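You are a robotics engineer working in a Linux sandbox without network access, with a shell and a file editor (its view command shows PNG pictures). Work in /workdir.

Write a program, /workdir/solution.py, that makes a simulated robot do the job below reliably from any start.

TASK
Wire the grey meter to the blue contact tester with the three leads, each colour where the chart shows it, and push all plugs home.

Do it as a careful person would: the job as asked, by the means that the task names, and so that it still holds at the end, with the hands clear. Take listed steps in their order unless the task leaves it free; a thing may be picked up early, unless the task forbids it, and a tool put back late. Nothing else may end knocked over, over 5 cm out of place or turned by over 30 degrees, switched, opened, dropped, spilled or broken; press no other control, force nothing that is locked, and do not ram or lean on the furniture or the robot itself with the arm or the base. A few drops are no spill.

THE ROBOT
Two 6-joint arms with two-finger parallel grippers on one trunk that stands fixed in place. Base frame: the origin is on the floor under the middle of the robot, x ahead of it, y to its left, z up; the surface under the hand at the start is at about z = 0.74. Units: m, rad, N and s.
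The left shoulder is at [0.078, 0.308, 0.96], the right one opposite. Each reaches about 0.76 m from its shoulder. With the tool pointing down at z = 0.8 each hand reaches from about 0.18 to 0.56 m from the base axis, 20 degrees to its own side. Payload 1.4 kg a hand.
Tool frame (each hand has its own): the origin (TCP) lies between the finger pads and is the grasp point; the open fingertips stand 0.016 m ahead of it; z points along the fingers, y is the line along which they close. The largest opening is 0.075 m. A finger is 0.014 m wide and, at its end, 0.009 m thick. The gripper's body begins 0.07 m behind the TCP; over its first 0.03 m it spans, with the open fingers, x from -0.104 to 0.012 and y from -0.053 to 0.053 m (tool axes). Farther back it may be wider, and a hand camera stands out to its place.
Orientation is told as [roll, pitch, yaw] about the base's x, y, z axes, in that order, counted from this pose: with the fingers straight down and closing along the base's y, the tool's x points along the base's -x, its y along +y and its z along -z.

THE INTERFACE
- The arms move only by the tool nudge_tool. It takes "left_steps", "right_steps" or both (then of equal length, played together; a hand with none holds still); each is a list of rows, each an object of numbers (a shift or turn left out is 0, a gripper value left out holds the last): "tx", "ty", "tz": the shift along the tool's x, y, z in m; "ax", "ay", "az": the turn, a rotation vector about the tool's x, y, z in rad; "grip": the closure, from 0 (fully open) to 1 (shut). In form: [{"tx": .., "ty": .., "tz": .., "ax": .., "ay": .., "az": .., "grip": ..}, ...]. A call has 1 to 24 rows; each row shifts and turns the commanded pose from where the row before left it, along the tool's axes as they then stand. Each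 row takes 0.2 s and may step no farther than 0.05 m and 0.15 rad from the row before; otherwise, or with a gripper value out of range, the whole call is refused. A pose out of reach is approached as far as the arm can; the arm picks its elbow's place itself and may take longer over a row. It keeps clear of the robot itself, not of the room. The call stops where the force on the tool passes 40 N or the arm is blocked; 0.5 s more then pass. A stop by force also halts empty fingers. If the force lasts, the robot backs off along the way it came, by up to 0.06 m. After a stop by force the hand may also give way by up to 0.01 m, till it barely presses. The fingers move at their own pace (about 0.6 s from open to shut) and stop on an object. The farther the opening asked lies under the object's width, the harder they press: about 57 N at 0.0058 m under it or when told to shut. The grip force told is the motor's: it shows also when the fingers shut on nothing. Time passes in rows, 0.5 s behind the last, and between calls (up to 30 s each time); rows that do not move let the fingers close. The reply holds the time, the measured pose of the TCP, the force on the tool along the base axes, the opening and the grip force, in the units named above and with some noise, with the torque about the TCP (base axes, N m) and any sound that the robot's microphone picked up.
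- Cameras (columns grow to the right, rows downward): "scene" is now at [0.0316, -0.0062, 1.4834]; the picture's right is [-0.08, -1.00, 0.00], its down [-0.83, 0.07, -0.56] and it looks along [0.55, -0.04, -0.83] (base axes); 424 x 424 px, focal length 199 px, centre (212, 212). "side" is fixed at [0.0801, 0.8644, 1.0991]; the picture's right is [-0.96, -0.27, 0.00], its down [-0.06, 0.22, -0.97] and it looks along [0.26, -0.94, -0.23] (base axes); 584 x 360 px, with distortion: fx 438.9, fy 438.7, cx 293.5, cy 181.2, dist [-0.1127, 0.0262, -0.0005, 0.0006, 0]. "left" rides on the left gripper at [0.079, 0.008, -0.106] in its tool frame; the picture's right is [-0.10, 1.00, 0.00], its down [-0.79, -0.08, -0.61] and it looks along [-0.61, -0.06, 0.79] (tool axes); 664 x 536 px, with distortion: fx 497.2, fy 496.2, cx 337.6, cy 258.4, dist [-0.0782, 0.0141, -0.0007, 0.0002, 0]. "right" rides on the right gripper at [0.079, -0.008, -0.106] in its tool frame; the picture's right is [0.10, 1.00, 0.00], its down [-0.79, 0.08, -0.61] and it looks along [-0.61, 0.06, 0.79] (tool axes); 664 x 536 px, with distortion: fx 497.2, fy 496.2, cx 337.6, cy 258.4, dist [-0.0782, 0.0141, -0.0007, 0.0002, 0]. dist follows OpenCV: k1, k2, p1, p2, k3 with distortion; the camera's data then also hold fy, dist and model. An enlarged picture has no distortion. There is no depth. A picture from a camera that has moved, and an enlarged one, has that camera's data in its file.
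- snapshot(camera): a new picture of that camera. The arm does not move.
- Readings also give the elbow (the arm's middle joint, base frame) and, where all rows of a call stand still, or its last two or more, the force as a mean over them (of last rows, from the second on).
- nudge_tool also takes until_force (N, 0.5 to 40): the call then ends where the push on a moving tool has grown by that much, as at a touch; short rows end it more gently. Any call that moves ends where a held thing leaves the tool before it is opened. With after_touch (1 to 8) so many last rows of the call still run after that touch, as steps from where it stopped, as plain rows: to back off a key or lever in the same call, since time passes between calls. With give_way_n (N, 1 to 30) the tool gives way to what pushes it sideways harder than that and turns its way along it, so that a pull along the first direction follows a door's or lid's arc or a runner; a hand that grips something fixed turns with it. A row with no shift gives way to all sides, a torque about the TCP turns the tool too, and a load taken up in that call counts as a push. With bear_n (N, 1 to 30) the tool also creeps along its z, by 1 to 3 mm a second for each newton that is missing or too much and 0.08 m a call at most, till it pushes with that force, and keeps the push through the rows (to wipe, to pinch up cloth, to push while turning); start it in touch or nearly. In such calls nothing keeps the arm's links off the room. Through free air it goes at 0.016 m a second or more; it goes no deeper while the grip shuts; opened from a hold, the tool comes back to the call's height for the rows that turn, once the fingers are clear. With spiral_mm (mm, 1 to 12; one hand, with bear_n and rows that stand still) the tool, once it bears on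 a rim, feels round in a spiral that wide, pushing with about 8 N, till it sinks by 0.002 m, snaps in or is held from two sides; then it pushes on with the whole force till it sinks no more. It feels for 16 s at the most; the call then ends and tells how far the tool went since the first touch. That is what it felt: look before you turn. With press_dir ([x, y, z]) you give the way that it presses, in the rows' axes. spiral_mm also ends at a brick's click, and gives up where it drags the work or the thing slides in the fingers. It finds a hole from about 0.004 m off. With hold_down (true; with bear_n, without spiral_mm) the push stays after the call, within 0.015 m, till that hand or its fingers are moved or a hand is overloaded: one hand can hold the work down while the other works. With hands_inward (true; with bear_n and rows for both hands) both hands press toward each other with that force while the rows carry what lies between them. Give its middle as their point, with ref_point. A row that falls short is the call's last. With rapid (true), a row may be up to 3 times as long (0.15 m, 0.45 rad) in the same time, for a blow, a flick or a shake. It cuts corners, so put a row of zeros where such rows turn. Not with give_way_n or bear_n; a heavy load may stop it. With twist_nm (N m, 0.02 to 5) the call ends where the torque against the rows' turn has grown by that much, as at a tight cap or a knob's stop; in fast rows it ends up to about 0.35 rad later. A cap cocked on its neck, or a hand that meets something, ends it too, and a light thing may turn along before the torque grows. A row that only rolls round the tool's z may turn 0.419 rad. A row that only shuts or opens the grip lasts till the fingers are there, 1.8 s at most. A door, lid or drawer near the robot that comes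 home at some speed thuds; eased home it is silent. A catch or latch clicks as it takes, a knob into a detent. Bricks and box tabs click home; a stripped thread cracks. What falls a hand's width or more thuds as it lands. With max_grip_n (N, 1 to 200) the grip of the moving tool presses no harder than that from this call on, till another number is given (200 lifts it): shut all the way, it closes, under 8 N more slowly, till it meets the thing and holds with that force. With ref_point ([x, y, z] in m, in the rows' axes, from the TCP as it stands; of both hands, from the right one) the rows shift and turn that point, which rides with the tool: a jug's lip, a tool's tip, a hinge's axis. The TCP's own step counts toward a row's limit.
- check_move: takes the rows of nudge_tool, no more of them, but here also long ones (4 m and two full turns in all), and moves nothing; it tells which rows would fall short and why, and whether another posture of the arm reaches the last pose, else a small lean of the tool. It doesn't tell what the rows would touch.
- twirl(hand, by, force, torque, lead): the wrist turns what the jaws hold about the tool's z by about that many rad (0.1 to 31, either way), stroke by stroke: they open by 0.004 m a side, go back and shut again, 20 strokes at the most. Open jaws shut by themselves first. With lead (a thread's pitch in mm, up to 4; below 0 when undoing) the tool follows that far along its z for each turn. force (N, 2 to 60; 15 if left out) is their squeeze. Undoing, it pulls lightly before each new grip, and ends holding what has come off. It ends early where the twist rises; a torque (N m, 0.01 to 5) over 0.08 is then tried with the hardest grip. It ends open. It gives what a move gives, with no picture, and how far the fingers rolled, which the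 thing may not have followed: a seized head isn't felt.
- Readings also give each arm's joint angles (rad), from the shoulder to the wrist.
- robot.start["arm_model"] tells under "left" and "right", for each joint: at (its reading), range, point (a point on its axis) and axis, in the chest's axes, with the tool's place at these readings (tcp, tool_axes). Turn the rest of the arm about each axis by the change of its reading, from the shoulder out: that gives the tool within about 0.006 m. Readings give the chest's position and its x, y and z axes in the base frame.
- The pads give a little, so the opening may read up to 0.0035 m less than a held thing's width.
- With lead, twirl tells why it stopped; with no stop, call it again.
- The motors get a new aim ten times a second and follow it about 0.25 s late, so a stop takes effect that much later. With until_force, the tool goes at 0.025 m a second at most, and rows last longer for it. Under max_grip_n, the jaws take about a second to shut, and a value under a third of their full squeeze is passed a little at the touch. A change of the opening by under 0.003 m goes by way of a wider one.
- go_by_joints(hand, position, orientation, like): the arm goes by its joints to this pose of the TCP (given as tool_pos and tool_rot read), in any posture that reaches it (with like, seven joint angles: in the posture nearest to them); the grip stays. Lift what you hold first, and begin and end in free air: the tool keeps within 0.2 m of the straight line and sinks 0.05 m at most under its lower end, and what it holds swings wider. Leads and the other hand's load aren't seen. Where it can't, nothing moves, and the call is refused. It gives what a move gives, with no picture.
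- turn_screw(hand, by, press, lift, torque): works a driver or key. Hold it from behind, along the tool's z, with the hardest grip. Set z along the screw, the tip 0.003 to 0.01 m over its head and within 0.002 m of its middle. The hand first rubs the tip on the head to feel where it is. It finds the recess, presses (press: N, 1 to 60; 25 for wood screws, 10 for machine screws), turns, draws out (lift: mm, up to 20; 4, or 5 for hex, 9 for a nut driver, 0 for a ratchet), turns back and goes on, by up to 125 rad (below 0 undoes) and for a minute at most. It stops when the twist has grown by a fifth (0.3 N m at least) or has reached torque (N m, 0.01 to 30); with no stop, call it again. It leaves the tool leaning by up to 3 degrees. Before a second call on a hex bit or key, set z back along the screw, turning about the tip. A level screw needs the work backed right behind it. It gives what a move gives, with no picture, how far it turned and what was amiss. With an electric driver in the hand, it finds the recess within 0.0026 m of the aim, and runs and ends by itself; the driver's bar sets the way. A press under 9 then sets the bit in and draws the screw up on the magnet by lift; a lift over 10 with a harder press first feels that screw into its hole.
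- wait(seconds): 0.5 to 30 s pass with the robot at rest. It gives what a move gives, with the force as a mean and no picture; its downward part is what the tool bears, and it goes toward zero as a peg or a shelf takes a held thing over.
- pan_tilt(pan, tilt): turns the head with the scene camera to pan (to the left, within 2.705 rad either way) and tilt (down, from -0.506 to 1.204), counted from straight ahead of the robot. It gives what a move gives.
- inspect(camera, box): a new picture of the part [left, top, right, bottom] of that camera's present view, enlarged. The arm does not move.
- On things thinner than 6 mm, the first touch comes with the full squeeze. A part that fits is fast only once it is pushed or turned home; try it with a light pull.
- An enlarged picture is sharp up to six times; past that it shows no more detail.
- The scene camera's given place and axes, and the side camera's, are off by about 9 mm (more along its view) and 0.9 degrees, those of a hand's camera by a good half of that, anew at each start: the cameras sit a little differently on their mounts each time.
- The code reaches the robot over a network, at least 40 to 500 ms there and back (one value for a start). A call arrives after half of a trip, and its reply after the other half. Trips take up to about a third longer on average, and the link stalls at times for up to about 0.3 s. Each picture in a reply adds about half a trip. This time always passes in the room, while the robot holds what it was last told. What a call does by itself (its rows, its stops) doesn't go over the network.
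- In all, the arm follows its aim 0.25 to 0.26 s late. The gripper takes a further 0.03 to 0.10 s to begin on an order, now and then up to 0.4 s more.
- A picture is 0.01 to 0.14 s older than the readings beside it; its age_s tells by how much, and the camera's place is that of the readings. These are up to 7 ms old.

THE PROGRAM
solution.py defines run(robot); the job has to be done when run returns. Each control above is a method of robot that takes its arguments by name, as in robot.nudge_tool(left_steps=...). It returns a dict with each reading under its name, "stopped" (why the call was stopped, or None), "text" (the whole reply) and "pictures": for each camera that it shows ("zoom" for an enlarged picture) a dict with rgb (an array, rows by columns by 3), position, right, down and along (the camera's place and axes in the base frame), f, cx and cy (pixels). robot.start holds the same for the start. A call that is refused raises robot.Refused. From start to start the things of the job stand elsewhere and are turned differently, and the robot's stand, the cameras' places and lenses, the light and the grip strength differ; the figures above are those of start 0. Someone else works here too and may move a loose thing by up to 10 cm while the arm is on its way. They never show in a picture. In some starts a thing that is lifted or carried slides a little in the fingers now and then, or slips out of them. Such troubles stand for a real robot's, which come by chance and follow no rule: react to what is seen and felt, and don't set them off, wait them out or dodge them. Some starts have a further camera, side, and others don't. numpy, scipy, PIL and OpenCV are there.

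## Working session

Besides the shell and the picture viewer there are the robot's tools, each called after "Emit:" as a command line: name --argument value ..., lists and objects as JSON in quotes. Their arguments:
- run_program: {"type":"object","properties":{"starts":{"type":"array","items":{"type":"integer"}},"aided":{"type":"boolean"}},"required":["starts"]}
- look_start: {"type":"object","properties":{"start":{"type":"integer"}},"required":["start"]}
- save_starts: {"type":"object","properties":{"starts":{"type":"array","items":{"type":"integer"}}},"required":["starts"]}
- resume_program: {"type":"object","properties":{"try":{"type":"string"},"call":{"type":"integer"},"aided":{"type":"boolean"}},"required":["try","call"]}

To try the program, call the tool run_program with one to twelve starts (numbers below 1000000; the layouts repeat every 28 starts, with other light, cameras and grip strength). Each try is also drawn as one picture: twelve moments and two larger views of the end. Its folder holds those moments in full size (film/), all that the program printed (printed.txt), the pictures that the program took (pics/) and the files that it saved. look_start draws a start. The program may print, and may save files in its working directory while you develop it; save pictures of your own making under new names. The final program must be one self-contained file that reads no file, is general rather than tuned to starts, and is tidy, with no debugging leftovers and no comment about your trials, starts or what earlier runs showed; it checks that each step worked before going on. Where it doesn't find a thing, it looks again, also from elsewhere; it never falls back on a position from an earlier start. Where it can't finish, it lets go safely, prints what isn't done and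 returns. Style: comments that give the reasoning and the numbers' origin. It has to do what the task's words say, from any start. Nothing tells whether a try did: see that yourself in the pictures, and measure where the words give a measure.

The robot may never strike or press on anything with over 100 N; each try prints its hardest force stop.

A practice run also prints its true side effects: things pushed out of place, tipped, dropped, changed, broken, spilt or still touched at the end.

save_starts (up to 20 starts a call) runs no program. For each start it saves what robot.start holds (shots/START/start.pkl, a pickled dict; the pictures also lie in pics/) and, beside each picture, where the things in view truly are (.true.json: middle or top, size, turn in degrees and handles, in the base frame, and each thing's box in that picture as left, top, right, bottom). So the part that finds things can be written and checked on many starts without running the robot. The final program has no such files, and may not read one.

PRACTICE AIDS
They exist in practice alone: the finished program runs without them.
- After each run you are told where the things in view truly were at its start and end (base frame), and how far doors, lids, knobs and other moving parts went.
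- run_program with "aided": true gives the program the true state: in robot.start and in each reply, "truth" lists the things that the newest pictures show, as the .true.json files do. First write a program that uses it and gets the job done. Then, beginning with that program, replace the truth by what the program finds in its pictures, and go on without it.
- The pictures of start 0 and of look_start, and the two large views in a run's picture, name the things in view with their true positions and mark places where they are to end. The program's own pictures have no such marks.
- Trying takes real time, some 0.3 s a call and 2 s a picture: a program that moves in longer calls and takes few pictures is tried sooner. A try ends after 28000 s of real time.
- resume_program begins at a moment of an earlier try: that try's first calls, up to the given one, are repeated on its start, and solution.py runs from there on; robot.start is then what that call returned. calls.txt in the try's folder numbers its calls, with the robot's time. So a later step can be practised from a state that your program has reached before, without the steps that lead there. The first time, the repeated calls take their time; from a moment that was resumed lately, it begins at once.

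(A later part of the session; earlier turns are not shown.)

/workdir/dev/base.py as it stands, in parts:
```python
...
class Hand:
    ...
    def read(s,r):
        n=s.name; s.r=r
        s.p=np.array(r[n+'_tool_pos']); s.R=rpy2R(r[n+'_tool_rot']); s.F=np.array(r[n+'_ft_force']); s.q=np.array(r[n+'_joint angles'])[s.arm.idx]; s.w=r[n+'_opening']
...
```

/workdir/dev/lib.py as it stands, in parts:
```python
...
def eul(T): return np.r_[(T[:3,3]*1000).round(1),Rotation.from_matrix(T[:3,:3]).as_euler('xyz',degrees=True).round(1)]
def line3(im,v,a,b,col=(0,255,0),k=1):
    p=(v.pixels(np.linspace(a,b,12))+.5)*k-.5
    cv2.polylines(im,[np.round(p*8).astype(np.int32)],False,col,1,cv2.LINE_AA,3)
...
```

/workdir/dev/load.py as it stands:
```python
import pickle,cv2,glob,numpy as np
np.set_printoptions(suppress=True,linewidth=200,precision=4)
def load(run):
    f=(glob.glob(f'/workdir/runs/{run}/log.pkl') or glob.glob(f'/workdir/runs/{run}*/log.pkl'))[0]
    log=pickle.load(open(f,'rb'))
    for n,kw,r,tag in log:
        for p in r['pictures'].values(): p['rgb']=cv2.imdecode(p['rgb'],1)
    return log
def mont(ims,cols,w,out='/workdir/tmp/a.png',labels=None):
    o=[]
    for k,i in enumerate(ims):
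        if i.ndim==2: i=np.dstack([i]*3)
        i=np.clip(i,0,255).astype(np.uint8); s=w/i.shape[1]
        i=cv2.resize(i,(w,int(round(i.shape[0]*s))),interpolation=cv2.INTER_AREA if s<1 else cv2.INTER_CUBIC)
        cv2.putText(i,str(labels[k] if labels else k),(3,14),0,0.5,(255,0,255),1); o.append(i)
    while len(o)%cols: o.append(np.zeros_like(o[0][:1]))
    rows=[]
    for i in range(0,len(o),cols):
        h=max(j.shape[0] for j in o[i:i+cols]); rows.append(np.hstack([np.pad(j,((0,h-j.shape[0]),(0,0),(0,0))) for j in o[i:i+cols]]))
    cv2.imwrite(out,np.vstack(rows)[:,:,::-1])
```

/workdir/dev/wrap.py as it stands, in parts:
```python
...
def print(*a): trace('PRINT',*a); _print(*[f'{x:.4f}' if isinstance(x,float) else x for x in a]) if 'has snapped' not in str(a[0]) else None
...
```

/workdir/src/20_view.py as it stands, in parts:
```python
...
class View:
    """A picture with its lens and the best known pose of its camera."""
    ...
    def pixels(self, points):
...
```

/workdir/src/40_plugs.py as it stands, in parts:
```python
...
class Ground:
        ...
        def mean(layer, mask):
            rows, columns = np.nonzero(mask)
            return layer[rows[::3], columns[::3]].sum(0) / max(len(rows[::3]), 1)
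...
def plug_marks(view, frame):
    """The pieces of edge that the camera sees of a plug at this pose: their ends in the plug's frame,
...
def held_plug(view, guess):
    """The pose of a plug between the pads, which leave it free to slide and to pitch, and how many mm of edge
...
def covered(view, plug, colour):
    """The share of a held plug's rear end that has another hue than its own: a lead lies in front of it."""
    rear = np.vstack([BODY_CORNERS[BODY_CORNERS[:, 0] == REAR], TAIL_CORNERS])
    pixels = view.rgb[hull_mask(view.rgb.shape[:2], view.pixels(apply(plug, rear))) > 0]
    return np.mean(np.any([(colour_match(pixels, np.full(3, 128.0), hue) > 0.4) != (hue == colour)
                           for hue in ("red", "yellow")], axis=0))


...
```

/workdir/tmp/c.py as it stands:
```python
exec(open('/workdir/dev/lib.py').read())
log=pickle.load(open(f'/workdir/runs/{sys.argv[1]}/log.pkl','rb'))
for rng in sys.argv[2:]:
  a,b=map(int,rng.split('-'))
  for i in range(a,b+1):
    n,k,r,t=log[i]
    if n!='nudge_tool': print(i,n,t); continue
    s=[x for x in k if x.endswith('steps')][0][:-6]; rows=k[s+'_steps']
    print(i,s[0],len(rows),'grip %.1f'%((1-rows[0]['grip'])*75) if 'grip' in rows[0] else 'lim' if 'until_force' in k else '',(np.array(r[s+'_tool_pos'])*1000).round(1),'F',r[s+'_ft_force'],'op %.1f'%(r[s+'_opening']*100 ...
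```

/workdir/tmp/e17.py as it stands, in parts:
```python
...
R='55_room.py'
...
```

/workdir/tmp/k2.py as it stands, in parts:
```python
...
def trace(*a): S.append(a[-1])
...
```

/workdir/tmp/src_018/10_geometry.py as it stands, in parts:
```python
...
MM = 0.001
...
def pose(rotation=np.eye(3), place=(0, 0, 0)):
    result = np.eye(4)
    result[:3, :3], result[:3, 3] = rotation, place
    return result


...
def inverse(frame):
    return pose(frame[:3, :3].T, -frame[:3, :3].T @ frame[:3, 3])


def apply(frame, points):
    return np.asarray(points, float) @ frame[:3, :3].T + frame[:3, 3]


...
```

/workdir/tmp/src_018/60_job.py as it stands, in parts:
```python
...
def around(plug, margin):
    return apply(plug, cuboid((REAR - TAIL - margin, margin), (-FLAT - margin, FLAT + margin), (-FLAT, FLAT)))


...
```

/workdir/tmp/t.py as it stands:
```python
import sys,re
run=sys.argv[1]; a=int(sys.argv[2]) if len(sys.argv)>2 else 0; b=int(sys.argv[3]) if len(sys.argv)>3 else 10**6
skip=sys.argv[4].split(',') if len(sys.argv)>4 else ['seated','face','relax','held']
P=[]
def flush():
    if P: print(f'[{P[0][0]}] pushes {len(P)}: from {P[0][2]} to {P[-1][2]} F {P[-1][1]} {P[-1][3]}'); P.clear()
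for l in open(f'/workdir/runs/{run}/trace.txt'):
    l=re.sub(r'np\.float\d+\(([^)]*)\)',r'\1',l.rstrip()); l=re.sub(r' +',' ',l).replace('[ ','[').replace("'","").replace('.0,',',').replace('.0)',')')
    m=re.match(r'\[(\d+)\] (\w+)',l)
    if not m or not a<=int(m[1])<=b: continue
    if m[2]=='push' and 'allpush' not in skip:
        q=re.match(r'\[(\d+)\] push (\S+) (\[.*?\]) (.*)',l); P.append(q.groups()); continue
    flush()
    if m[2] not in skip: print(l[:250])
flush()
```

```bash
cd /workdir && cat > tmp/m2.py <<'E'
exec(open('/workdir/dev/lib.py').read())
D=pickle.load(open('tmp/sees.pkl','rb')); R=pickle.load(open('tmp/m1.pkl','rb'))
def obj(cls,d): o=cls.__new__(cls); o.__dict__=dict(d); return o
def score(d,c): return 0.6*c[3]+0.4*c[4]
sel=[n for n in R if D[n]['colour']=='black']
for f in(False,True,'mid'):
    a=np.array([max(score(D[n],c) for c in R[n] if c[1]==f)-max(score(D[n],c) for c in R[n]) for n in sel]); print(f,np.percentile(a,[0,5,10,25,50]),(a<-0.05).sum())
a=np.array([max(R[n],key=lambda c:score(D[n],c))[3:] for n in sel]); print(np.percentile(a,[0,5,10,25,50,75],axis=0))
ims=[];lab=[]
for n in R:
    d=D[n]; b=max(R[n],key=lambda c:score(d,c)); e=eul(b[2])
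    diff=np.abs(e[:3]-d['e'][:3]).max()
    if diff>4 and score(d,b)>0.4:
        v=obj(View,d['view']); old=pose(Rotation.from_euler('xyz',d['e'][3:],degrees=True).as_matrix(),d['e'][:3]*MM)
        im=v.rgb.copy()
        for a_,b_ in plug_marks(v,old)[0]: line3(im,v,apply(old,a_),apply(old,b_),(255,0,255))
        for a_,b_ in plug_marks(v,b[2])[0]: line3(im,v,apply(b[2],a_),apply(b[2],b_))
        px=v.pixels(apply(b[2],around(np.eye(4),3*MM))); c=px.mean(0).astype(int); r=int(np.ptp(px,axis=0).max()/2)+5
        ims.append(np.pad(im,[(300,300),(300,300),(0,0)])[c[1]+300-r:c[1]+300+r,c[0]+300-r:c[0]+300+r]); lab.append(f"{n} {int(d['first'])} {d['sc']:.2f}>{b[3]:.2f} {b[4]:.2f}")
        print(n,d['run'][4:],d['i'],d['first'],b[:2],'z prior %.1f old %.1f new %.1f'%(d['prior'][2,3]*1000,d['e'][2],e[2]))
mont(ims[:35],7,260,labels=lab[:35])
E
python tmp/m2.py
```

```text
False [-0.41 -0.22 -0.13 -0.03 -0.  ] 32
True [-0.29 -0.22 -0.17 -0.05 -0.  ] 40
mid [-0.46 -0.08 -0.05 -0.01 -0.  ] 14
[[0.   0.  ]
 [0.34 0.12]
 [0.67 0.29]
 [0.78 0.43]
 [0.86 0.54]
 [0.9  0.66]]
2 start14 98 True (0, True) z prior 746.7 old 750.3 new 745.0
15 start14 71 False (9, True) z prior 745.1 old 746.3 new 747.6
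16 start14 79 True (0, 'mid') z prior 746.7 old 749.0 new 745.5
36 start2 284 True (0, 'mid') z prior 746.7 old 752.9 new 743.5
38 start2 295 True (0, 'mid') z prior 746.7 old 753.8 new 744.2
39 start2 298 False (9, False) z prior 753.8 old 740.8 new 742.8
44 start2 446 True (0, False) z prior 746.7 old 747.8 new 739.6
45 start2 482 True (1, False) z prior 746.7 old 739.2 new 745.7
51 start20 36 False (9, True) z prior 746.1 old 740.7 new 749.4
62 start20 403 True (0, True) z prior 746.7 old 745.8 new 748.7
74 start20 734 True (9, False) z prior 746.7 old 750.4 new 742.9
117 start36 171 False (9, True) z prior 744.2 old 743.1 new 745.6
119 start36 186 False (9, True) z prior 744.5 old 743.5 new 745.9
152 start48 308 False (0, True) z prior 745.3 old 739.0 new 743.0
154 start48 449 False (0, True) z prior 744.6 old 743.3 new 746.7
174 start36 163 False (0, True) z prior 743.9 old 741.8 new 744.3
178 start36 276 False (0, True) z prior 734.4 old 740.6 new 745.9
188 start36 504 True (0, False) z prior 746.7 old 747.5 new 744.9
189 start36 506 False (0, True) z prior 747.5 old 741.0 new 744.1
190 start36 510 False (0, True) z prior 741.0 old 738.2 new 748.2
192 start36 520 False (0, 'mid') z prior 747.0 old 740.7 new 744.4
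202 start36 746 True (9, True) z prior 746.7 old 727.0 new 742.6
203 start36 749 False (9, True) z prior 727.0 old 733.2 new 742.8
216 start38 274 True (0, True) z prior 746.7 old 739.3 new 749.4
217 start38 277 False (0, False) z prior 739.3 old 740.8 new 737.0
220 start38 359 True (0, 'mid') z prior 746.7 old 742.6 new 748.6
232 start44 393 True (0, True) z prior 746.7 old 739.1 new 744.2
234 start46 22 True (9, True) z prior 746.7 old 746.1 new 750.2
238 start46 133 True (0, True) z prior 746.7 old 748.6 new 751.5
259 start47 294 True (0, True) z prior 746.7 old 742.4 new 749.9
266 start47 408 False (0, 'mid') z prior 750.6 old 748.9 new 752.2
313 start53 23 True (0, False) z prior 746.7 old 741.6 new 745.4
328 start54 91 False (9, False) z prior 742.5 old 745.1 new 733.0
346 start55 230 False (0, True) z prior 733.9 old 743.8 new 729.3
350 start55 327 False (0, 'mid') z prior 733.2 old 746.3 new 728.6
352 start55 373 False (0, 'mid') z prior 733.2 old 745.4 new 728.0
354 start55 424 False (0, 'mid') z prior 733.3 old 745.3 new 728.4
356 start55 477 False (0, 'mid') z prior 733.2 old 743.0 new 728.6
358 start55 530 False (0, False) z prior 733.0 old 742.7 new 727.0
360 start55 578 False (0, 'mid') z prior 731.3 old 744.8 new 729.3
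362 start55 632 False (0, 'mid') z prior 732.7 old 742.8 new 728.6
364 start55 686 False (0, 'mid') z prior 733.2 old 743.2 new 729.0
366 start64 25 False (0, False) z prior 744.8 old 746.4 new 748.1
```

View /workdir/tmp/a.png

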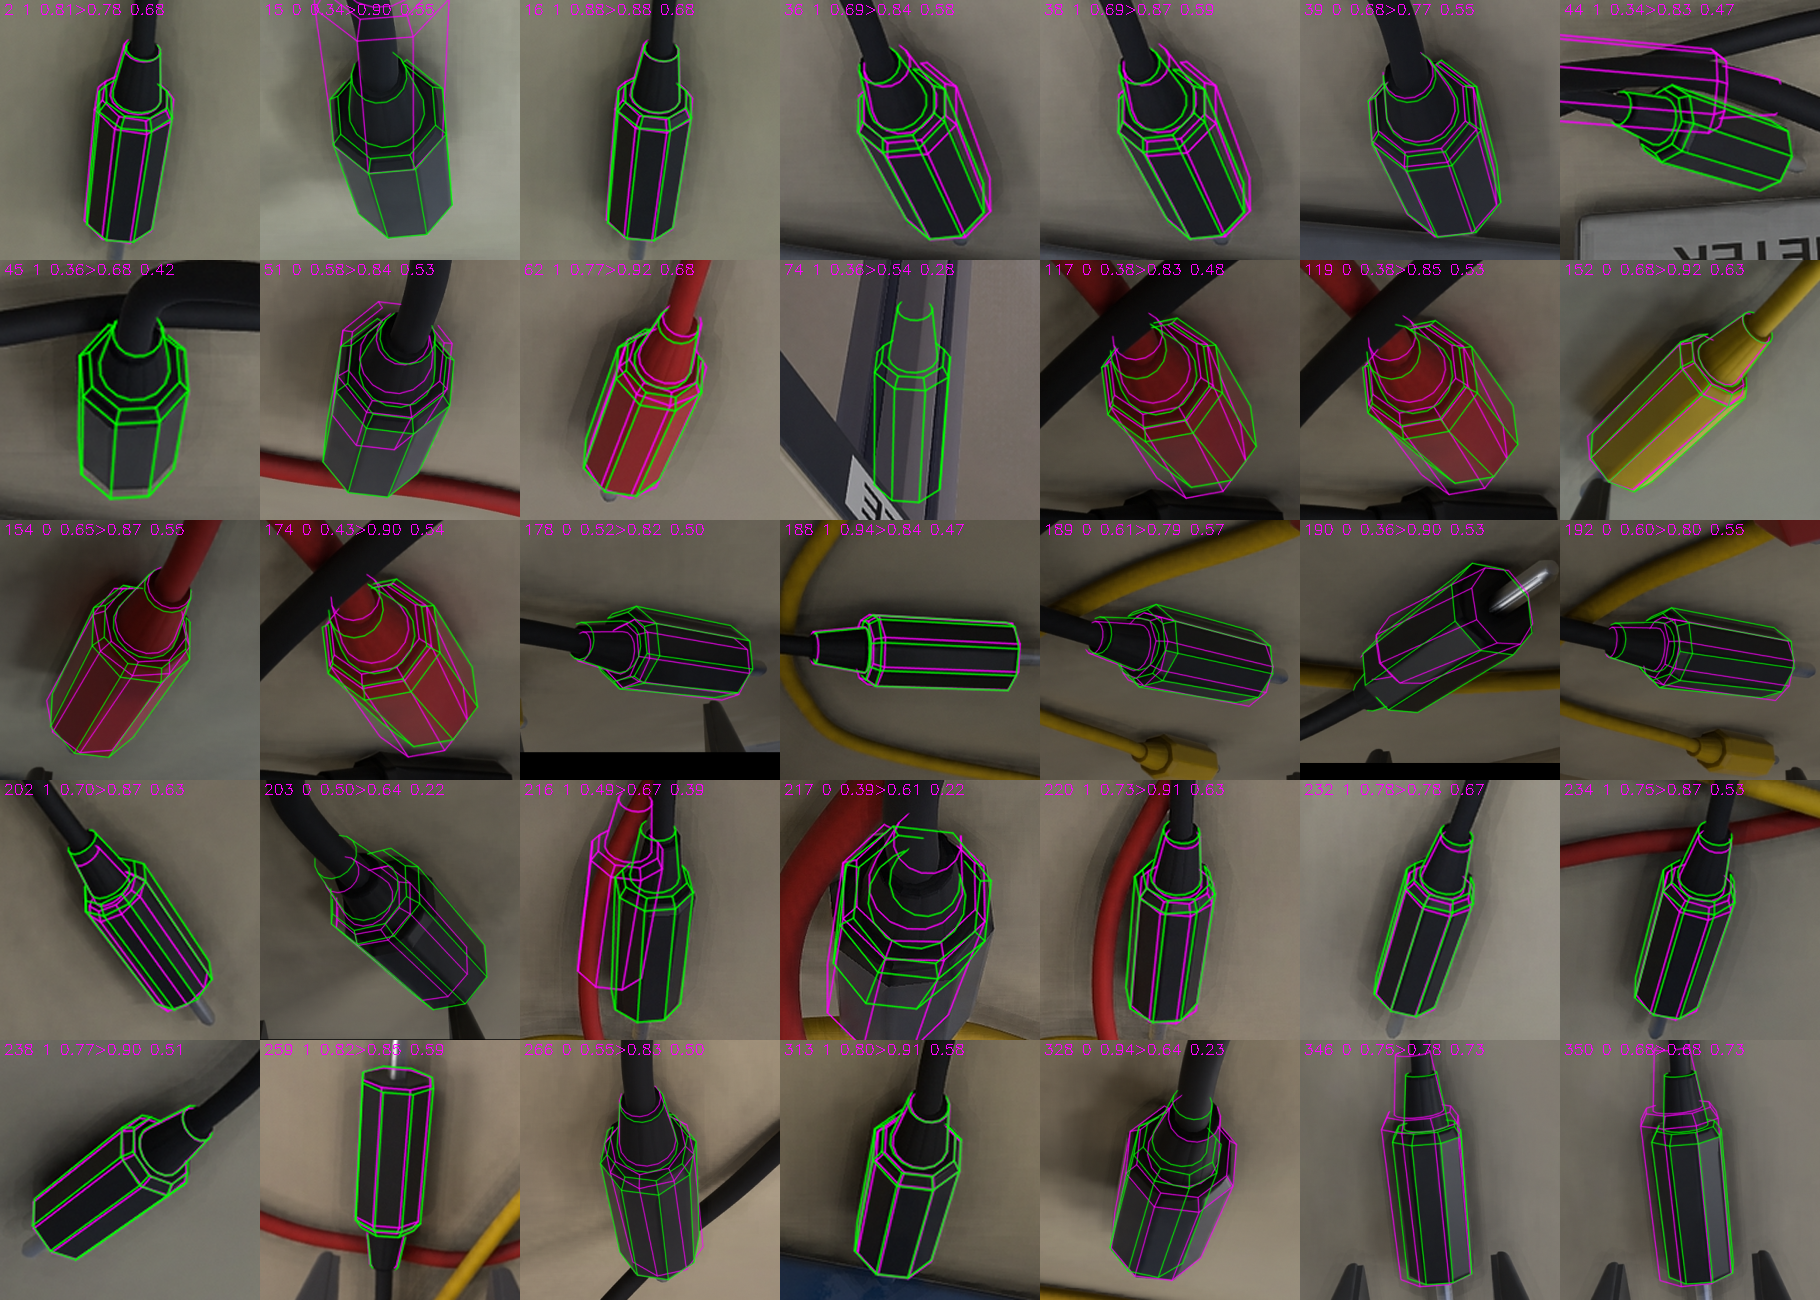

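```bash
cd /workdir && python tmp/c.py 018_start55 354-363 262-267; grep -h "\] drag\|left the tool" runs/01[5-8]*/trace.txt | grep -v PRINT | cut -c1-110 | head -50; python - <<'E'
import re,glob,numpy as np
h=[float(m[1]) for f in glob.glob('/workdir/runs/01[78]*/trace.txt') if 'start55' not in f for m in re.finditer(r'\] grip (\S+)',open(f).read())]
print(len(h),np.percentile(h,[0,5,10,25,50,75,90,95,100]))
E
```

```text
354 r 1  [243.8 146.  757.6] F [-0.5, -1.8, 5.1] op 21.9 0.3  
355 r 1  [244.2 146.  757.4] F [-2.0, -3.8, 4.7] op 22.1 0.8  
356 r 1  [244.1 145.9 757.3] F [-0.4, -3.7, 7.2] op 22.2 0.5  
357 r 1  [244.  146.1 757.4] F [0.5, -2.6, 7.1] op 22.1 0.4  
358 r 1  [244.  146.1 757.4] F [-0.8, -3.0, 7.5] op 22.1 0.7  
359 r 1 grip 2.0 [240.4 143.7 758.6] F [-0.7, -1.5, -0.3] op 3.5 7.0 stopped in row 1 (right hand): the held thing left the tool; the comma 
360 r 1  [241.6 144.4 759.7] F [0.0, -0.6, 1.3] op 3.5 6.6 stopped in row 1 (right hand): the held thing left the tool; the comma 
361 r 1 grip 25.8 [241.7 144.4 759.9] F [0.0, -0.6, -0.2] op 25.4 0.0  
362 r 3  [240.9 144.3 793.8] F [1.9, 3.5, -1.2] op 25.4 0.0  
363 r 24  [ 378.6 -179.6 1370.6] F [-0.3, -0.4, -1.4] op 25.4 0.1  
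262 r 1  [ 420.3 -339.4  754.5] F [-2.2, 1.1, 4.9] op 22.0 0.2  
263 r 1  [ 420.3 -339.5  754.5] F [-2.1, 0.8, 4.8] op 22.0 0.3  
264 r 1 grip 2.0 [ 421.3 -339.7  754.6] F [0.0, 0.7, 0.1] op 2.9 10.0  
265 r 1  [ 421.  -341.   764.3] F [0.0, 0.1, -1.8] op 2.9 10.2  
266 r 7 lim [ 381.7 -294.3  763.6] F [-0.2, -0.7, -1.0] op 2.9 9.6  
267 r 1 grip 25.8 [ 382.  -294.5  764.3] F [0.0, -1.0, -0.8] op 25.8 0.1  
[302] JOB ('black', 'meter', 3) left [567.2 206.4 746.7   0.    0.  -50. ] drag 8.20
[319] drag -2.59 3.10 [ 506.4  256.6  755.1 -180.    45.   150. ] [ 419.8  306.6  760.1 -180.    45.   150. ]
[452] JOB ('black', 'meter', 3) right [493.4  25.4 746.7   0.    0.   50. ] drag 9.18
[473] drag 3.21 2.00 [ 446.6   52.3  755.1 -180.    45.  -100. ] [ 366.3  167.   760.1 -180.    45.  -100. ]
[453] JOB ('red', 'tester', 1) right [ 249.7 -584.9  746.7    0.     0.   -30. ] drag 8.44
[472] drag -2.02 3.40 [ 172.3 -560.8  755.1  180.    45.   160. ] [ 146.6 -530.2  760.1  180.    45.   160. ]
[443] JOB ('yellow', 'tester', 3) left [706.  111.6 746.7   0.    0.   50. ] drag 9.00
[451] drag 7.91 3.00 [584.3  23.1 755.1 180.   45.  160. ] [509.2  50.4 760.1 180.   45.  160. ]
[349] JOB ('black', 'meter', 3) right [ 647.3 -262.3  746.7    0.     0.   -80. ] drag 11.46
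[367] drag 1.97 3.20 [ 629.1 -186.5  755.1  180.    45.   150. ] [ 490.5 -106.5  760.1  180.    45.   150. ]
[279] JOB ('yellow', 'tester', 3) right [ 264.9 -450.5  746.7    0.     0.   -30. ] drag 13.49
[291] drag 1.98 3.30 [ 197.6 -428.5  755.6 -180.    -8.  -160. ] [ 211.5 -269.1  760.6 -180.    -8.  -160. ]
[244] JOB ('red', 'tester', 1) left [633.  102.2 746.7   0.    0.   30. ] drag 8.80
[263] drag -2.10 3.50 [ 522.7   13.1  755.1  180.    45.  -140. ] [ 383.2   25.3  760.1  180.    45.  -140. ]
[327] JOB ('red', 'tester', 1) left [521.   94.2 746.7   0.    0.   30. ] drag 8.30
[346] drag -2.64 3.30 [ 451.6   44.9  756.   180.    15.  -150. ] [ 421.6   -7.1  761.   180.    15.  -150. ]
[397] JOB ('red', 'tester', 1) left [488.5  67.2 746.7   0.    0.   40. ] drag 8.20
[415] drag -2.64 3.40 [ 438.1   11.4  756.  -180.    15.  -130. ] [ 458.6  -45.   761.  -180.    15.  -130. ]
[469] JOB ('red', 'tester', 1) left [510.5  21.2 746.7   0.    0.   40. ] drag 8.46
[494] STOP stopped in row 1 (left hand): the held thing left the tool; the commanded pose is now the measured 
[625] JOB ('yellow', 'tester', 3) left [685.7 106.5 746.7   0.    0.   60. ] drag 9.40
[634] drag 6.68 3.10 [ 588.    -4.4  755.1 -180.    45.  -170. ] [ 488.4    4.3  760.1 -180.    45.  -170. ]
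[22] JOB ('yellow', 'tester', 3) right [ 585.8 -383.6  746.7    0.     0.   -10. ] drag 9.17
[38] drag -0.54 3.00 [ 469.2 -358.8  755.1  180.    45.   140. ] [ 342.3 -299.7  760.1  180.    45.   140. ]
[320] JOB ('black', 'meter', 3) right [ 617.9 -292.9  746.7    0.     0.  -120. ] drag 9.22
[366] JOB ('black', 'meter', 3) right [ 648.9 -262.6  746.7    0.     0.   -80. ] drag 9.77
[384] drag 0.52 3.30 [ 632.8 -185.1  755.1 -180.    45.   130. ] [ 494.3 -105.1  760.1 -180.    45.   130. ]
[199] JOB ('red', 'meter', 0) right [464.6 -28.8 746.7   0.    0.    0. ] drag 8.20
[207] drag 7.68 2.50 [387.1 -24.8 756.1 180.   30.  160. ] [335.7  36.5 761.1 180.   30.  160. ]
[217] JOB ('yellow', 'meter', 1) right [559.4  40.7 746.7   0.    0.  -10. ] drag 9.18
[231] STOP stopped in row 1 (right hand): the held thing left the tool; the commanded pose is now the measured
[240] JOB ('red', 'meter', 0) right [446.4 -22.3 746.7   0.    0.   10. ] drag 11.20
[249] drag 7.48 3.90 [369.  -31.1 756.1 180.   30.  170. ] [334.6  18.  761.1 180.   30.  170. ]
[300] JOB ('red', 'tester', 1) right [ 559.4 -526.3  746.7    0.     0.    10. ] drag 9.50
[311] drag 4.23 3.10 [ 382.8 -492.1  755.1  180.    45.   100. ] [ 368.9 -413.3  760.1  180.    45.   100. ]
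[373] JOB ('yellow', 'meter', 1) right [567.4  39.7 746.7   0.    0.  -10. ] drag 12.23
[385] drag 4.26 3.40 [ 458.7   54.6  755.1 -180.    45.  -170. ] [ 345.9   95.7  760.1 -180.    45.  -170. ]
[456] JOB ('yellow', 'tester', 3) right [ 519.6 -422.2  746.7    0.     0.     0. ] drag 8.90
[468] drag 2.09 3.40 [ 376.5 -393.6  755.1  180.    45.   130. ] [ 325.1 -332.4  760.1  180.    45.   130. ]
[541] JOB ('black', 'tester', 0) left [372.7 192.9 746.7   0.    0.  -20. ] drag 9.16
[557] drag -3.07 5.90 [332.6 218.6 756.  180.   15.  160. ] [432.2 209.9 761.  180.   15.  160. ]
[567] JOB ('black', 'tester', 0) left [373.7 196.9 746.7   0.    0.  -20. ] drag 12.31
[583] drag -2.97 12.20 [ 367.3  206.8  756.  -180.    15.   140. ] [ 398.  181.  761. -180.   15.  140.]
[749] JOB ('black', 'tester', 0) left [397.3 191.3 746.7   0.    0.  -10. ] drag 15.49
[766] drag -0.67 1.70 [336.8 218.7 756.  180.   15.  140. ] [302.4 267.8 761.  180.   15.  140. ]
[776] JOB ('black', 'tester', 0) left [392.7 178.9 746.7   0.    0.  -20. ] drag 17.51
[794] drag -3.17 3.00 [358.5 232.1 756.  180.   15.  150. ] [438.5 232.1 761.  180.   15.  150. ]
[917] JOB ('black', 'tester', 0) left [374.6 169.8 746.7   0.    0.    0. ] drag 17.50
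[935] drag -2.57 3.20 [327.  211.2 756.  180.   15.  170. ] [445.2 190.4 761.  180.   15.  170. ]
[946] JOB ('black', 'tester', 0) left [427.  152.2 746.7   0.    0.  -70. ] drag 8.50
122 [-3.49   -1.132  -0.382   0.1825  0.73    1.6675  2.856   4.1575 15.81  ]
```

```bash
cd /workdir && grep -n "robot's body\|search" runs/018_start64/trace.txt | cut -c1-200 | head -30; grep -l "robot's body" runs/*/trace.txt
```

```text
297:[531] search [0.2 0.3 0.7] []
308:[542] search [0.2 0.3 0.7] []
319:[553] search [0.2 0.3 0.7] []
330:[564] search [0.2 0.3 0.7] []
341:[575] search [0.2 0.3 0.7] []
352:[586] search [0.2 0.3 0.7] []
363:[597] search [0.2 0.3 0.7] []
374:[608] search [0.2 0.3 0.7] []
385:[619] search [0.2 0.3 0.7] []
396:[630] search [0.2 0.3 0.7] []
407:[641] search [0.2 0.3 0.7] []
418:[652] search [0.2 0.3 0.7] []
429:[663] search [0.2 0.3 0.7] []
440:[674] search [0.2 0.3 0.7] []
451:[685] search [0.2 0.3 0.7] []
462:[696] search [0.2 0.3 0.7] []
473:[707] search [0.2 0.3 0.7] []
484:[718] search [0.2 0.3 0.7] []
495:[729] search [0.2 0.3 0.7] []
506:[740] search [0.2 0.3 0.7] []
517:[751] search [0.2 0.3 0.7] []
528:[762] search [0.2 0.3 0.7] []
539:[773] search [0.2 0.3 0.7] []
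550:[784] search [0.2 0.3 0.7] []
561:[795] search [0.2 0.3 0.7] []
572:[806] search [0.2 0.3 0.7] []
runs/013_start20/trace.txt
```

```bash
cd /workdir && python tmp/t.py 018_start64 515 545; python tmp/c.py 018_start64 526-537; python - <<'E'
import pickle,numpy as np
log=pickle.load(open('/workdir/runs/018_start64/log.pkl','rb'))
for i in range(528,536):
    n,k,r,t=log[i]
    if n=='nudge_tool': print(i,r['left_tool_pos'],r['left_tool_rot'],r['left_joint angles'],r['stopped'],r['text'][:0])
E
grep -h "STOP" runs/01[4-8]*/trace.txt | sed 's/^\[[0-9]*\] //; s/row [0-9]*//; s/\[.*//' | cut -c1-150 | sort | uniq -c | sort -rn
```

```text
[515] pushes 5: from [-2.5 3. -0.2] to [2.4 3.3 1. ] F 12.50 [-10.5 -0.9 1.9] snap
[521] PRINT The yellow plug has snapped into the testers socket 4.
[528] loose [(black, 0.74, 679, 144, -100), (black, 0.74, 686, 184, 80)]
[531] search [0.2 0.3 0.7] []
[533] STOP None [0.6 -0.7 0.4]
[533] PRINT Looking again: the left arm was stopped (out of reach).
[533] EXC
[539] loose [(black, 0.76, 679, 142, -100), (black, 0.72, 686, 184, 80)]
[542] search [0.2 0.3 0.7] []
[544] STOP None [-1. 0.9 -0.3]
[544] PRINT Looking again: the left arm was stopped (out of reach).
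[544] EXC
526 inspect 
527 inspect 
528 inspect 
529 l 24  [267.8 254.  970.2] F [-1.3, 0.0, -1.3] op 21.7 0.1  
530 l 7  [203.3 282.  887.1] F [-0.5, 0.8, -0.5] op 21.7 0.1  
531 snapshot search
532 l 3  [203.6 285.7 942.8] F [0.0, -0.9, -1.1] op 21.7 0.1  
533 l 24  [165.3 313.4 940.4] F [0.6, -0.7, 0.4] op 21.7 0.0  
534 l 19  [ 303.2  239.9 1458.3] F [0.3, -0.6, -2.7] op 21.7 0.0  
535 snapshot 
536 inspect 
537 inspect 
529 [0.2678, 0.254, 0.9702] [0.242, -0.415, -1.07] [0.264, -0.552, 0.0, 2.295, 0.934, 1.454, -0.728] None 
530 [0.2033, 0.282, 0.8871] [0.084, -0.025, -1.84] [0.417, -0.567, 0.0, 2.599, 1.025, 1.56, -1.421] None 
532 [0.2036, 0.2857, 0.9428] [0.089, -0.024, -1.841] [0.389, -0.607, 0.0, 2.393, 1.265, 1.557, -1.449] None 
533 [0.1653, 0.3134, 0.9404] [-0.026, -0.07, -0.047] [-0.119, -0.552, 0.0, 2.37, 1.258, 1.532, -0.164] None 
534 [0.3032, 0.2399, 1.4583] [-1.737, 0.023, 1.334] [-0.216, -0.466, 0.0, 1.211, 0.641, 1.127, 1.672] None 
     26 STOP None 
      8 STOP stopped in  (right hand): the force on the tool changed by as much as was asked; the commanded pose now lies on the row's line, as far along as t
      4 STOP stopped in  (right hand): the held thing left the tool; the commanded pose is now the measured one 
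      3 STOP stopped in  (left hand): the held thing left the tool; the commanded pose is now the measured one 
      2 STOP stopped in  (right hand): the arm was blocked (forearm on something outside); the commanded pose is now the measured one 
      2 STOP stopped in  (left hand): the force on the tool changed by as much as was asked; the commanded pose now lies on the row's line, as far along as th
      1 STOP stopped in  (right hand): the force on the tool passed its limit at 48 N (the readings are from after the stop); the commanded pose is now the me
```

```bash
cd /workdir && grep -n "JOB" runs/018_start66/trace.txt runs/018_start50/trace.txt | cut -c1-140; cat tmp/k9.py
```

```text
runs/018_start66/trace.txt:10:[23] JOB ('yellow', 'tester', 3) right [ 580.3 -397.1  746.7    0.     0.   -10. ] drag 9.36
runs/018_start66/trace.txt:19:[49] JOB ('yellow', 'tester', 3) right [ 447.6 -360.9  746.7    0.     0.     0. ] plug 0.89
runs/018_start66/trace.txt:57:[105] JOB ('black', 'meter', 3) left [463.4  72.6 746.7   0.    0.  -10. ] plug 0.89
runs/018_start66/trace.txt:207:[305] JOB ('black', 'meter', 3) left [ 502.7 -107.9  746.7    0.     0.    20. ] plug 3.35
runs/018_start66/trace.txt:219:[341] JOB ('black', 'meter', 3) left [412.2 -21.6 746.7   0.    0.   40. ] plug 0.89
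runs/018_start66/trace.txt:259:[397] JOB ('red', 'tester', 1) right [ 425.4 -391.4  746.7    0.     0.   -10. ] plug 0.89
runs/018_start66/trace.txt:294:[448] JOB ('black', 'tester', 0) right [ 362.4 -252.8  746.7    0.     0.    50. ] plug 1.19
runs/018_start66/trace.txt:321:[477] JOB ('black', 'tester', 0) right [ 388.7 -384.9  746.7    0.     0.    20. ] plug 0.89
runs/018_start66/trace.txt:357:[528] JOB ('yellow', 'meter', 1) left [606.4 118.6 746.7   0.    0.  -10. ] plug 1.44
runs/018_start66/trace.txt:392:[575] JOB ('red', 'meter', 0) left [427.4 218.6 746.7   0.    0.   10. ] plug 0.89
runs/018_start50/trace.txt:8:[18] JOB ('black', 'tester', 0) right [ 390.8 -308.4  746.7    0.     0.     0. ] plug 0.89
runs/018_start50/trace.txt:41:[69] JOB ('black', 'meter', 3) left [366.8 109.4 746.7   0.    0.  -30. ] plug 1.18
runs/018_start50/trace.txt:181:[268] JOB ('black', 'meter', 3) left [428.4 -50.7 746.7   0.    0.  -40. ] plug 1.11
runs/018_start50/trace.txt:239:[354] JOB ('yellow', 'tester', 3) right [ 383.8 -349.4  746.7    0.     0.     0. ] plug 0.97
runs/018_start50/trace.txt:275:[402] JOB ('yellow', 'meter', 1) left [402.8 153.6 746.7   0.    0.    0. ] plug 0.89
runs/018_start50/trace.txt:324:[473] JOB ('red', 'tester', 1) right [ 547.8 -392.4  746.7    0.     0.     0. ] plug 1.09
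runs/018_start50/trace.txt:339:[507] JOB ('red', 'meter', 0) left [545.8 204.6 746.7   0.    0.    0. ] plug 0.89
runs/018_start50/trace.txt:376:[561] JOB ('red', 'tester', 1) right [ 547.8 -393.4  746.7    0.     0.     0. ] carry 5.74
runs/018_start50/trace.txt:388:[593] JOB ('red', 'tester', 1) right [ 400.6 -402.9  746.7    0.     0.   -10. ] plug 0.89
runs/018_start50/trace.txt:403:[627] JOB ('red', 'tester', 1) right [ 400.6 -401.9  746.7    0.     0.   -10. ] carry 5.50
runs/018_start50/trace.txt:415:[659] JOB ('red', 'tester', 1) right [ 400.9 -367.4  746.7    0.     0.   -20. ] plug 0.89
runs/018_start50/trace.txt:430:[689] JOB ('red', 'tester', 1) right [ 403.6 -363.9  746.7    0.     0.   -10. ] carry 5.50
runs/018_start50/trace.txt:442:[723] JOB ('red', 'tester', 1) right [ 398.8 -308.4  746.7    0.     0.     0. ] plug 0.89
import re,os,numpy as np
np.set_printoptions(suppress=True,linewidth=200,precision=1)
rows=[]
for run in sorted(os.listdir('runs')):
    if run[:3] not in('014','015','016','017','018') or not os.path.exists(f'runs/{run}/trace.txt'): continue
    cur=None; job=None; prev=''; att=0
    for l in open(f'runs/{run}/trace.txt'):
        m=re.match(r"\[(\d+)\] (\w+) ?(.*)",l)
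        if not m: continue
        k=m[2]; nums=lambda s:np.array(re.findall(r'-?\d+\.?\d*',s),float)
        if k=='JOB': q=re.match(r"\('(\w+)', '(\w+)', (\d)\) (\w+)",m[3]); job=q[2][0]+q[3]+q[4][0]; att=0; cur=None
        if k=='push':
            if prev!='push':
                cur=None
                if prev!='regrip': cur=dict(run=run[4:],i=m[1],job=job,att=att,P=[],snap=False,stays=None,face=None); rows.append(cur); att+=1
            if cur: cur['P'].append(nums(m[3])); cur['snap']|='snap' in l
        if k=='face' and cur and cur['face'] is None and prev=='held': cur['face']=nums(m[3])[:3]
        if k=='stays' and cur: cur['stays']=nums(m[3]); cur=None
        prev=k
import collections
by=collections.defaultdict(list)
for r in rows:
    ok=r['snap'] or (r['stays'] is not None and r['stays'][0]>-9.2)
    r['ok']=ok
    if r['att']==0: by[r['job']].append(r)
for j,R in sorted(by.items()):
    f=np.array([r['P'][0][1:4] for r in R]); print(j,len(R),'ok',sum(r['ok'] for r in R),'snap',sum(r['snap'] for r in R),'first',f.mean(0),f.std(0))
for r in rows:
    if not r['ok'] and r['att']<2: print(r['run'],r['i'],r['job'],r['att'],[p[1:4].tolist() for p in r['P'][:3]],'F',r['P'][-1][0],'face',r['face'],'stays',None if r['stays'] is None else r['stays'][:3])
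print('ok but no snap')
for r in rows:
    if r['ok'] and not r['snap']: print(r['run'],r['i'],r['job'],r['att'],r['P'][0][1:4],r['P'][-1][:4],'face',r['face'],'stays',r['stays'][[0,1,2,4,5]])
```

```bash
cd /workdir && python tmp/t.py 018_start50 473 800 seated,face,relax,see,line | cut -c1-170; python tmp/t.py 018_start66 120 200 seated,see,line,allpush | cut -c1-130
```

```text
[473] loose [(red, 0.98, 548, -392, 0), (red, 0.95, 546, 205, 0)]
[473] JOB (red, tester, 1) right [547.8 -392.4 746.7 0. 0. 0. ] plug 1.09
[477] plan plug 1.17 0.00 [-34.5 0. 10.1 180. 40. 180. ] slide 0.00 0.00 0.00
[489] grip 0.32 12.00 [-2.4 1.3 6. ]
[491] covered 0.46
[491] PRINT Trying again: another lead lies between the fingers with the red plug.
[491] EXC
[507] loose [(red, 0.98, 548, -393, 0), (red, 0.95, 546, 205, 0)]
[507] JOB (red, meter, 0) left [545.8 204.6 746.7 0. 0. 0. ] plug 0.89
[512] plan plug 0.89 0.00 [-34.2 0. 9.6 180. 45. 180. ] slide 0.00 0.00 0.00
[520] grip 1.16 12.10 [-0.5 0. 2.5]
[522] held [-33.1 0.3 10.3 44.8] slide 0.00 7.26 0.00
[527] held [-33.1 0.2 10.2 45.1] slide 0.50 1.64 0.00
[532] held [-33.1 0.2 10.4 44.7] slide 0.00 6.52 0.00
[541] pushes 14: from [-13.2 -0.6 2.5] to [3.8 2.7 0.9] F 8.00 [-12.6 3.3 3.1] snap
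[556] PRINT The red plug has snapped into the meters socket 1.
[561] loose [(red, 0.97, 548, -393, 0)]
[561] JOB (red, tester, 1) right [547.8 -393.4 746.7 0. 0. 0. ] carry 5.74
[567] plan carry 5.82 0.00 [-24.8 0. 9.6 180. 45. 180. ] slide 0.00 0.00 0.00
[574] grip 0.69 12.00 [-0.3 -0.6 1.6]
[593] loose [(red, 0.95, 401, -403, -10)]
[593] JOB (red, tester, 1) right [400.6 -402.9 746.7 0. 0. -10. ] plug 0.89
[600] plan plug 0.89 0.00 [-34.5 0. 10.1 180. 40. 180. ] slide 0.00 0.00 0.00
[609] grip 0.97 11.80 [-2.8 0.7 5.7]
[611] covered 0.37
[611] PRINT Trying again: another lead lies between the fingers with the red plug.
[611] EXC
[627] loose [(red, 0.95, 401, -402, -10)]
[627] JOB (red, tester, 1) right [400.6 -401.9 746.7 0. 0. -10. ] carry 5.50
[634] plan carry 5.50 0.00 [-18.3 0. 10.5 180. 15. 180. ] slide 0.00 0.00 0.00
[640] grip 3.02 12.10 [-1.9 0. 7.2]
[659] loose [(red, 0.94, 401, -367, -20)]
[659] JOB (red, tester, 1) right [400.9 -367.4 746.7 0. 0. -20. ] plug 0.89
[665] plan plug 0.89 0.00 [-34.5 0. 10.1 180. 40. 180. ] slide 0.00 0.00 0.00
[672] grip 1.16 12.00 [-0.9 -0.6 1.7]
[674] covered 0.37
[674] PRINT Trying again: another lead lies between the fingers with the red plug.
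[674] EXC
[689] loose [(red, 0.95, 404, -364, -10)]
[689] JOB (red, tester, 1) right [403.6 -363.9 746.7 0. 0. -10. ] carry 5.50
[695] plan carry 5.50 0.00 [-24.8 0. 9.6 180. 45. 180. ] slide 0.00 0.00 0.00
[704] grip 0.67 11.80 [-3.4 0.5 7.3]
[723] loose [(red, 0.97, 399, -308, 0)]
[723] JOB (red, tester, 1) right [398.8 -308.4 746.7 0. 0. 0. ] plug 0.89
[729] plan plug 0.89 0.00 [-34.5 0. 10.1 180. 40. 180. ] slide 0.00 0.00 0.00
[737] grip 0.59 12.10 [-3.1 0.1 7.5]
[739] held [-32.7 -1.1 10.6 39.7] slide 0.50 1.36 0.01
[744] held [-33.4 -1.7 10.7 39.8] slide -0.25 5.78 0.00
[749] held [-33.6 -1.7 10.8 39.8] slide -0.25 8.12 0.00
[755] pushes 12: from [-13.7 0.7 2.1] to [0.6 -1.4 1. ] F 6.50 [-9.5 -1.5 1.7] snap
[768] PRINT The red plug has snapped into the testers socket 2.
[773] loose []
[120] grip 0.99 12.00 [-3.4 1.9 5.5]
[122] held [-30.8 0.4 10.1 45. ] slide 1.75 7.83 0.00
[126] face [-3.4 -1.9 3. -0.8 0.3 -0.2]
[127] held [-30.6 0.4 10. 45. ] slide 1.75 6.39 0.00
[129] face [1.4 0.7 0.3 0.1 -0.1 0.1]
[136] held [-30.6 0.4 10. 45. ] slide 2.00 11.33 0.00
[137] face [0. -0.1 0.7 0. -0. 0. ]
[145] push 2 [-12.2 -1.5 5.7] [1.5 -1.9 -0.3]
[146] push 2.00 [-10.7 -1.8 2.1] [-5.8 3.1 1. ]
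[147] push 2.00 [-10.5 -1.5 1. ] [-7.6 4.8 2.4]
[148] push 3.50 [-9.9 -1.3 -0.1] [-3.2 -1.2 1.2]
[149] push 5.00 [-9.2 -0.7 -0.2] [-8.4 3.3 0.3]
[150] push 6.50 [-8.6 -0.5 0.9] [-4.1 -3.3 1.6]
[151] push 8.00 [-8.1 0.4 0.4] [-10.1 2.1 1.2]
[152] push 9.50 [-7.8 0.5 0.5] [-8.4 -0.5 2.6]
[153] push 11.00 [-7. 1. 1.4] [-12.8 1.7 0.5]
[154] push 12.50 [-6.2 1.6 0.5] [-18. 5.6 3. ]
[155] push 14.00 [-5.4 1.9 1.8] [-13.3 -1.9 2.5]
[156] push 14.00 [-5.3 2.1 1.3] [-18. 2.5 2.2]
[157] relax [-10.8 -0.4 -5.1] [0.7 -2.8 -0.5]
[158] held [-30.8 0.4 10.1 44.9] slide 1.75 9.83 0.00
[159] face [1.4 1. 0.6 0.1 -0.1 0.2]
[159] stays [-12.1 -1.3 -5.6 0.4 1. -0.9]
[163] held [-30.5 0.4 10.1 44.9] slide 1.75 7.02 0.00
[164] face [-2.6 -2.6 -0.5 -0. 0.1 -0.3]
[172] push 2 [-11.3 -0.4 4.2] [-1.3 1.9 0.7]
[173] push 2.00 [-9.4 -0.5 1.5] [-4.7 3.3 0.6]
[174] push 2.00 [-9.3 -0.2 0.4] [-3.9 0.6 0.9]
[175] push 3.50 [-8.7 -0.1 -0.3] [-5. 1.1 1.2]
[176] push 5.00 [-7.9 0.6 -0.2] [-6.6 -1.2 1.5]
[177] push 6.50 [-7.6 0.9 -0.4] [-10.1 3.1 -0.3]
[178] push 8.00 [-6.5 1.4 0.1] [-8.5 -0.6 3.2]
[179] push 8.00 [-6.5 1.6 -0.4] [-12. 2.8 2.5]
[180] push 9.50 [-6. 1.9 0.3] [-10.4 -1.4 3.1]
[181] push 11.00 [-5.5 2.5 -0.1] [-15.2 4.9 3.1]
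[182] push 12.50 [-4.8 3.2 0.4] [-15.4 0.7 3.9]
[183] push 14.00 [-4. 3.3 0.7] [-14.9 -0.4 4.2]
[184] relax [-9.1 -0. -5.3] [-1. -2.5 0.8]
[185] held [-30.3 0.5 10.1 44.7] slide 1.75 5.39 0.00
[186] face [2.8 2.8 0.3 0. -0.1 0.4]
[186] stays [-12.6 -2.7 -5.5 0.5 1. -1. ]
[190] held [-30.5 0.5 10.1 44.7] slide 1.75 6.26 0.00
[191] face [-2.7 -3.1 -0.1 -0.1 0.1 -0.3]
[194] push 2 [-11.9 -1.4 3.5] [-1.7 1.4 0.6]
[195] push 2.00 [-9.8 -0.6 0.2] [-2.2 0. 1.9]
[196] push 2.00 [-9.2 -0.2 -0.6] [-6.5 5.1 1.5]
[197] push 3.50 [-8.6 0.3 -1.1] [-4.3 -0.6 0.6]
[198] push 5.00 [-8.1 0.7 -0.9] [-5.5 1. 1.2]
[199] push 6.50 [-7.2 1.2 -0.6] [-8.5 0.6 1.1]
[200] push 6.50 [-7.1 1.4 -0.8] [-8.8 -0.4 1. ]
```

```bash
cd /workdir && cat > tmp/m3.py <<'E'
exec(open('/workdir/dev/lib.py').read())
run=sys.argv[1]; log=load(run); ims=[];lab=[]
for i in map(int,sys.argv[2].split(',')):
    st=log[i][2]['state']; v=View(log[i][2]['pictures']['zoom'],st['frame']); g=st['pose']@st['held']
    p,fit=held_plug(v,g); im=v.rgb.copy()
    for f,c in((g,(255,0,255)),(p,(0,255,0))):
        for a,b in plug_marks(v,f)[0]: line3(im,v,apply(f,a),apply(f,b),c)
    ims+=[v.rgb,im]; lab+=[f'{i}',f'{fit:.1f}']; print(i,eul(inverse(g)@p),fit,covered(v,p,st['job'][0]))
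mont(ims,4,450,labels=lab)
E
python tmp/m3.py 018_start50 491,611,674,739
```

```text
491 [ 0.8  0.1 -5.7  0.2 21.1  1.2] -1.79002933497877 0.4633807808162542
611 [-2.4  0.5 -2.   0.1 14.4  0.8] 0.3969094598381889 0.37241759757274856
674 [-1.4  0.5 -2.1  0.1 14.2  0.8] 0.5745571788730468 0.3747756841633019
739 [-2.2  2.  -0.2 -0.  -0.3  1.8] 1.358082814118152 0.008089090808355034
```

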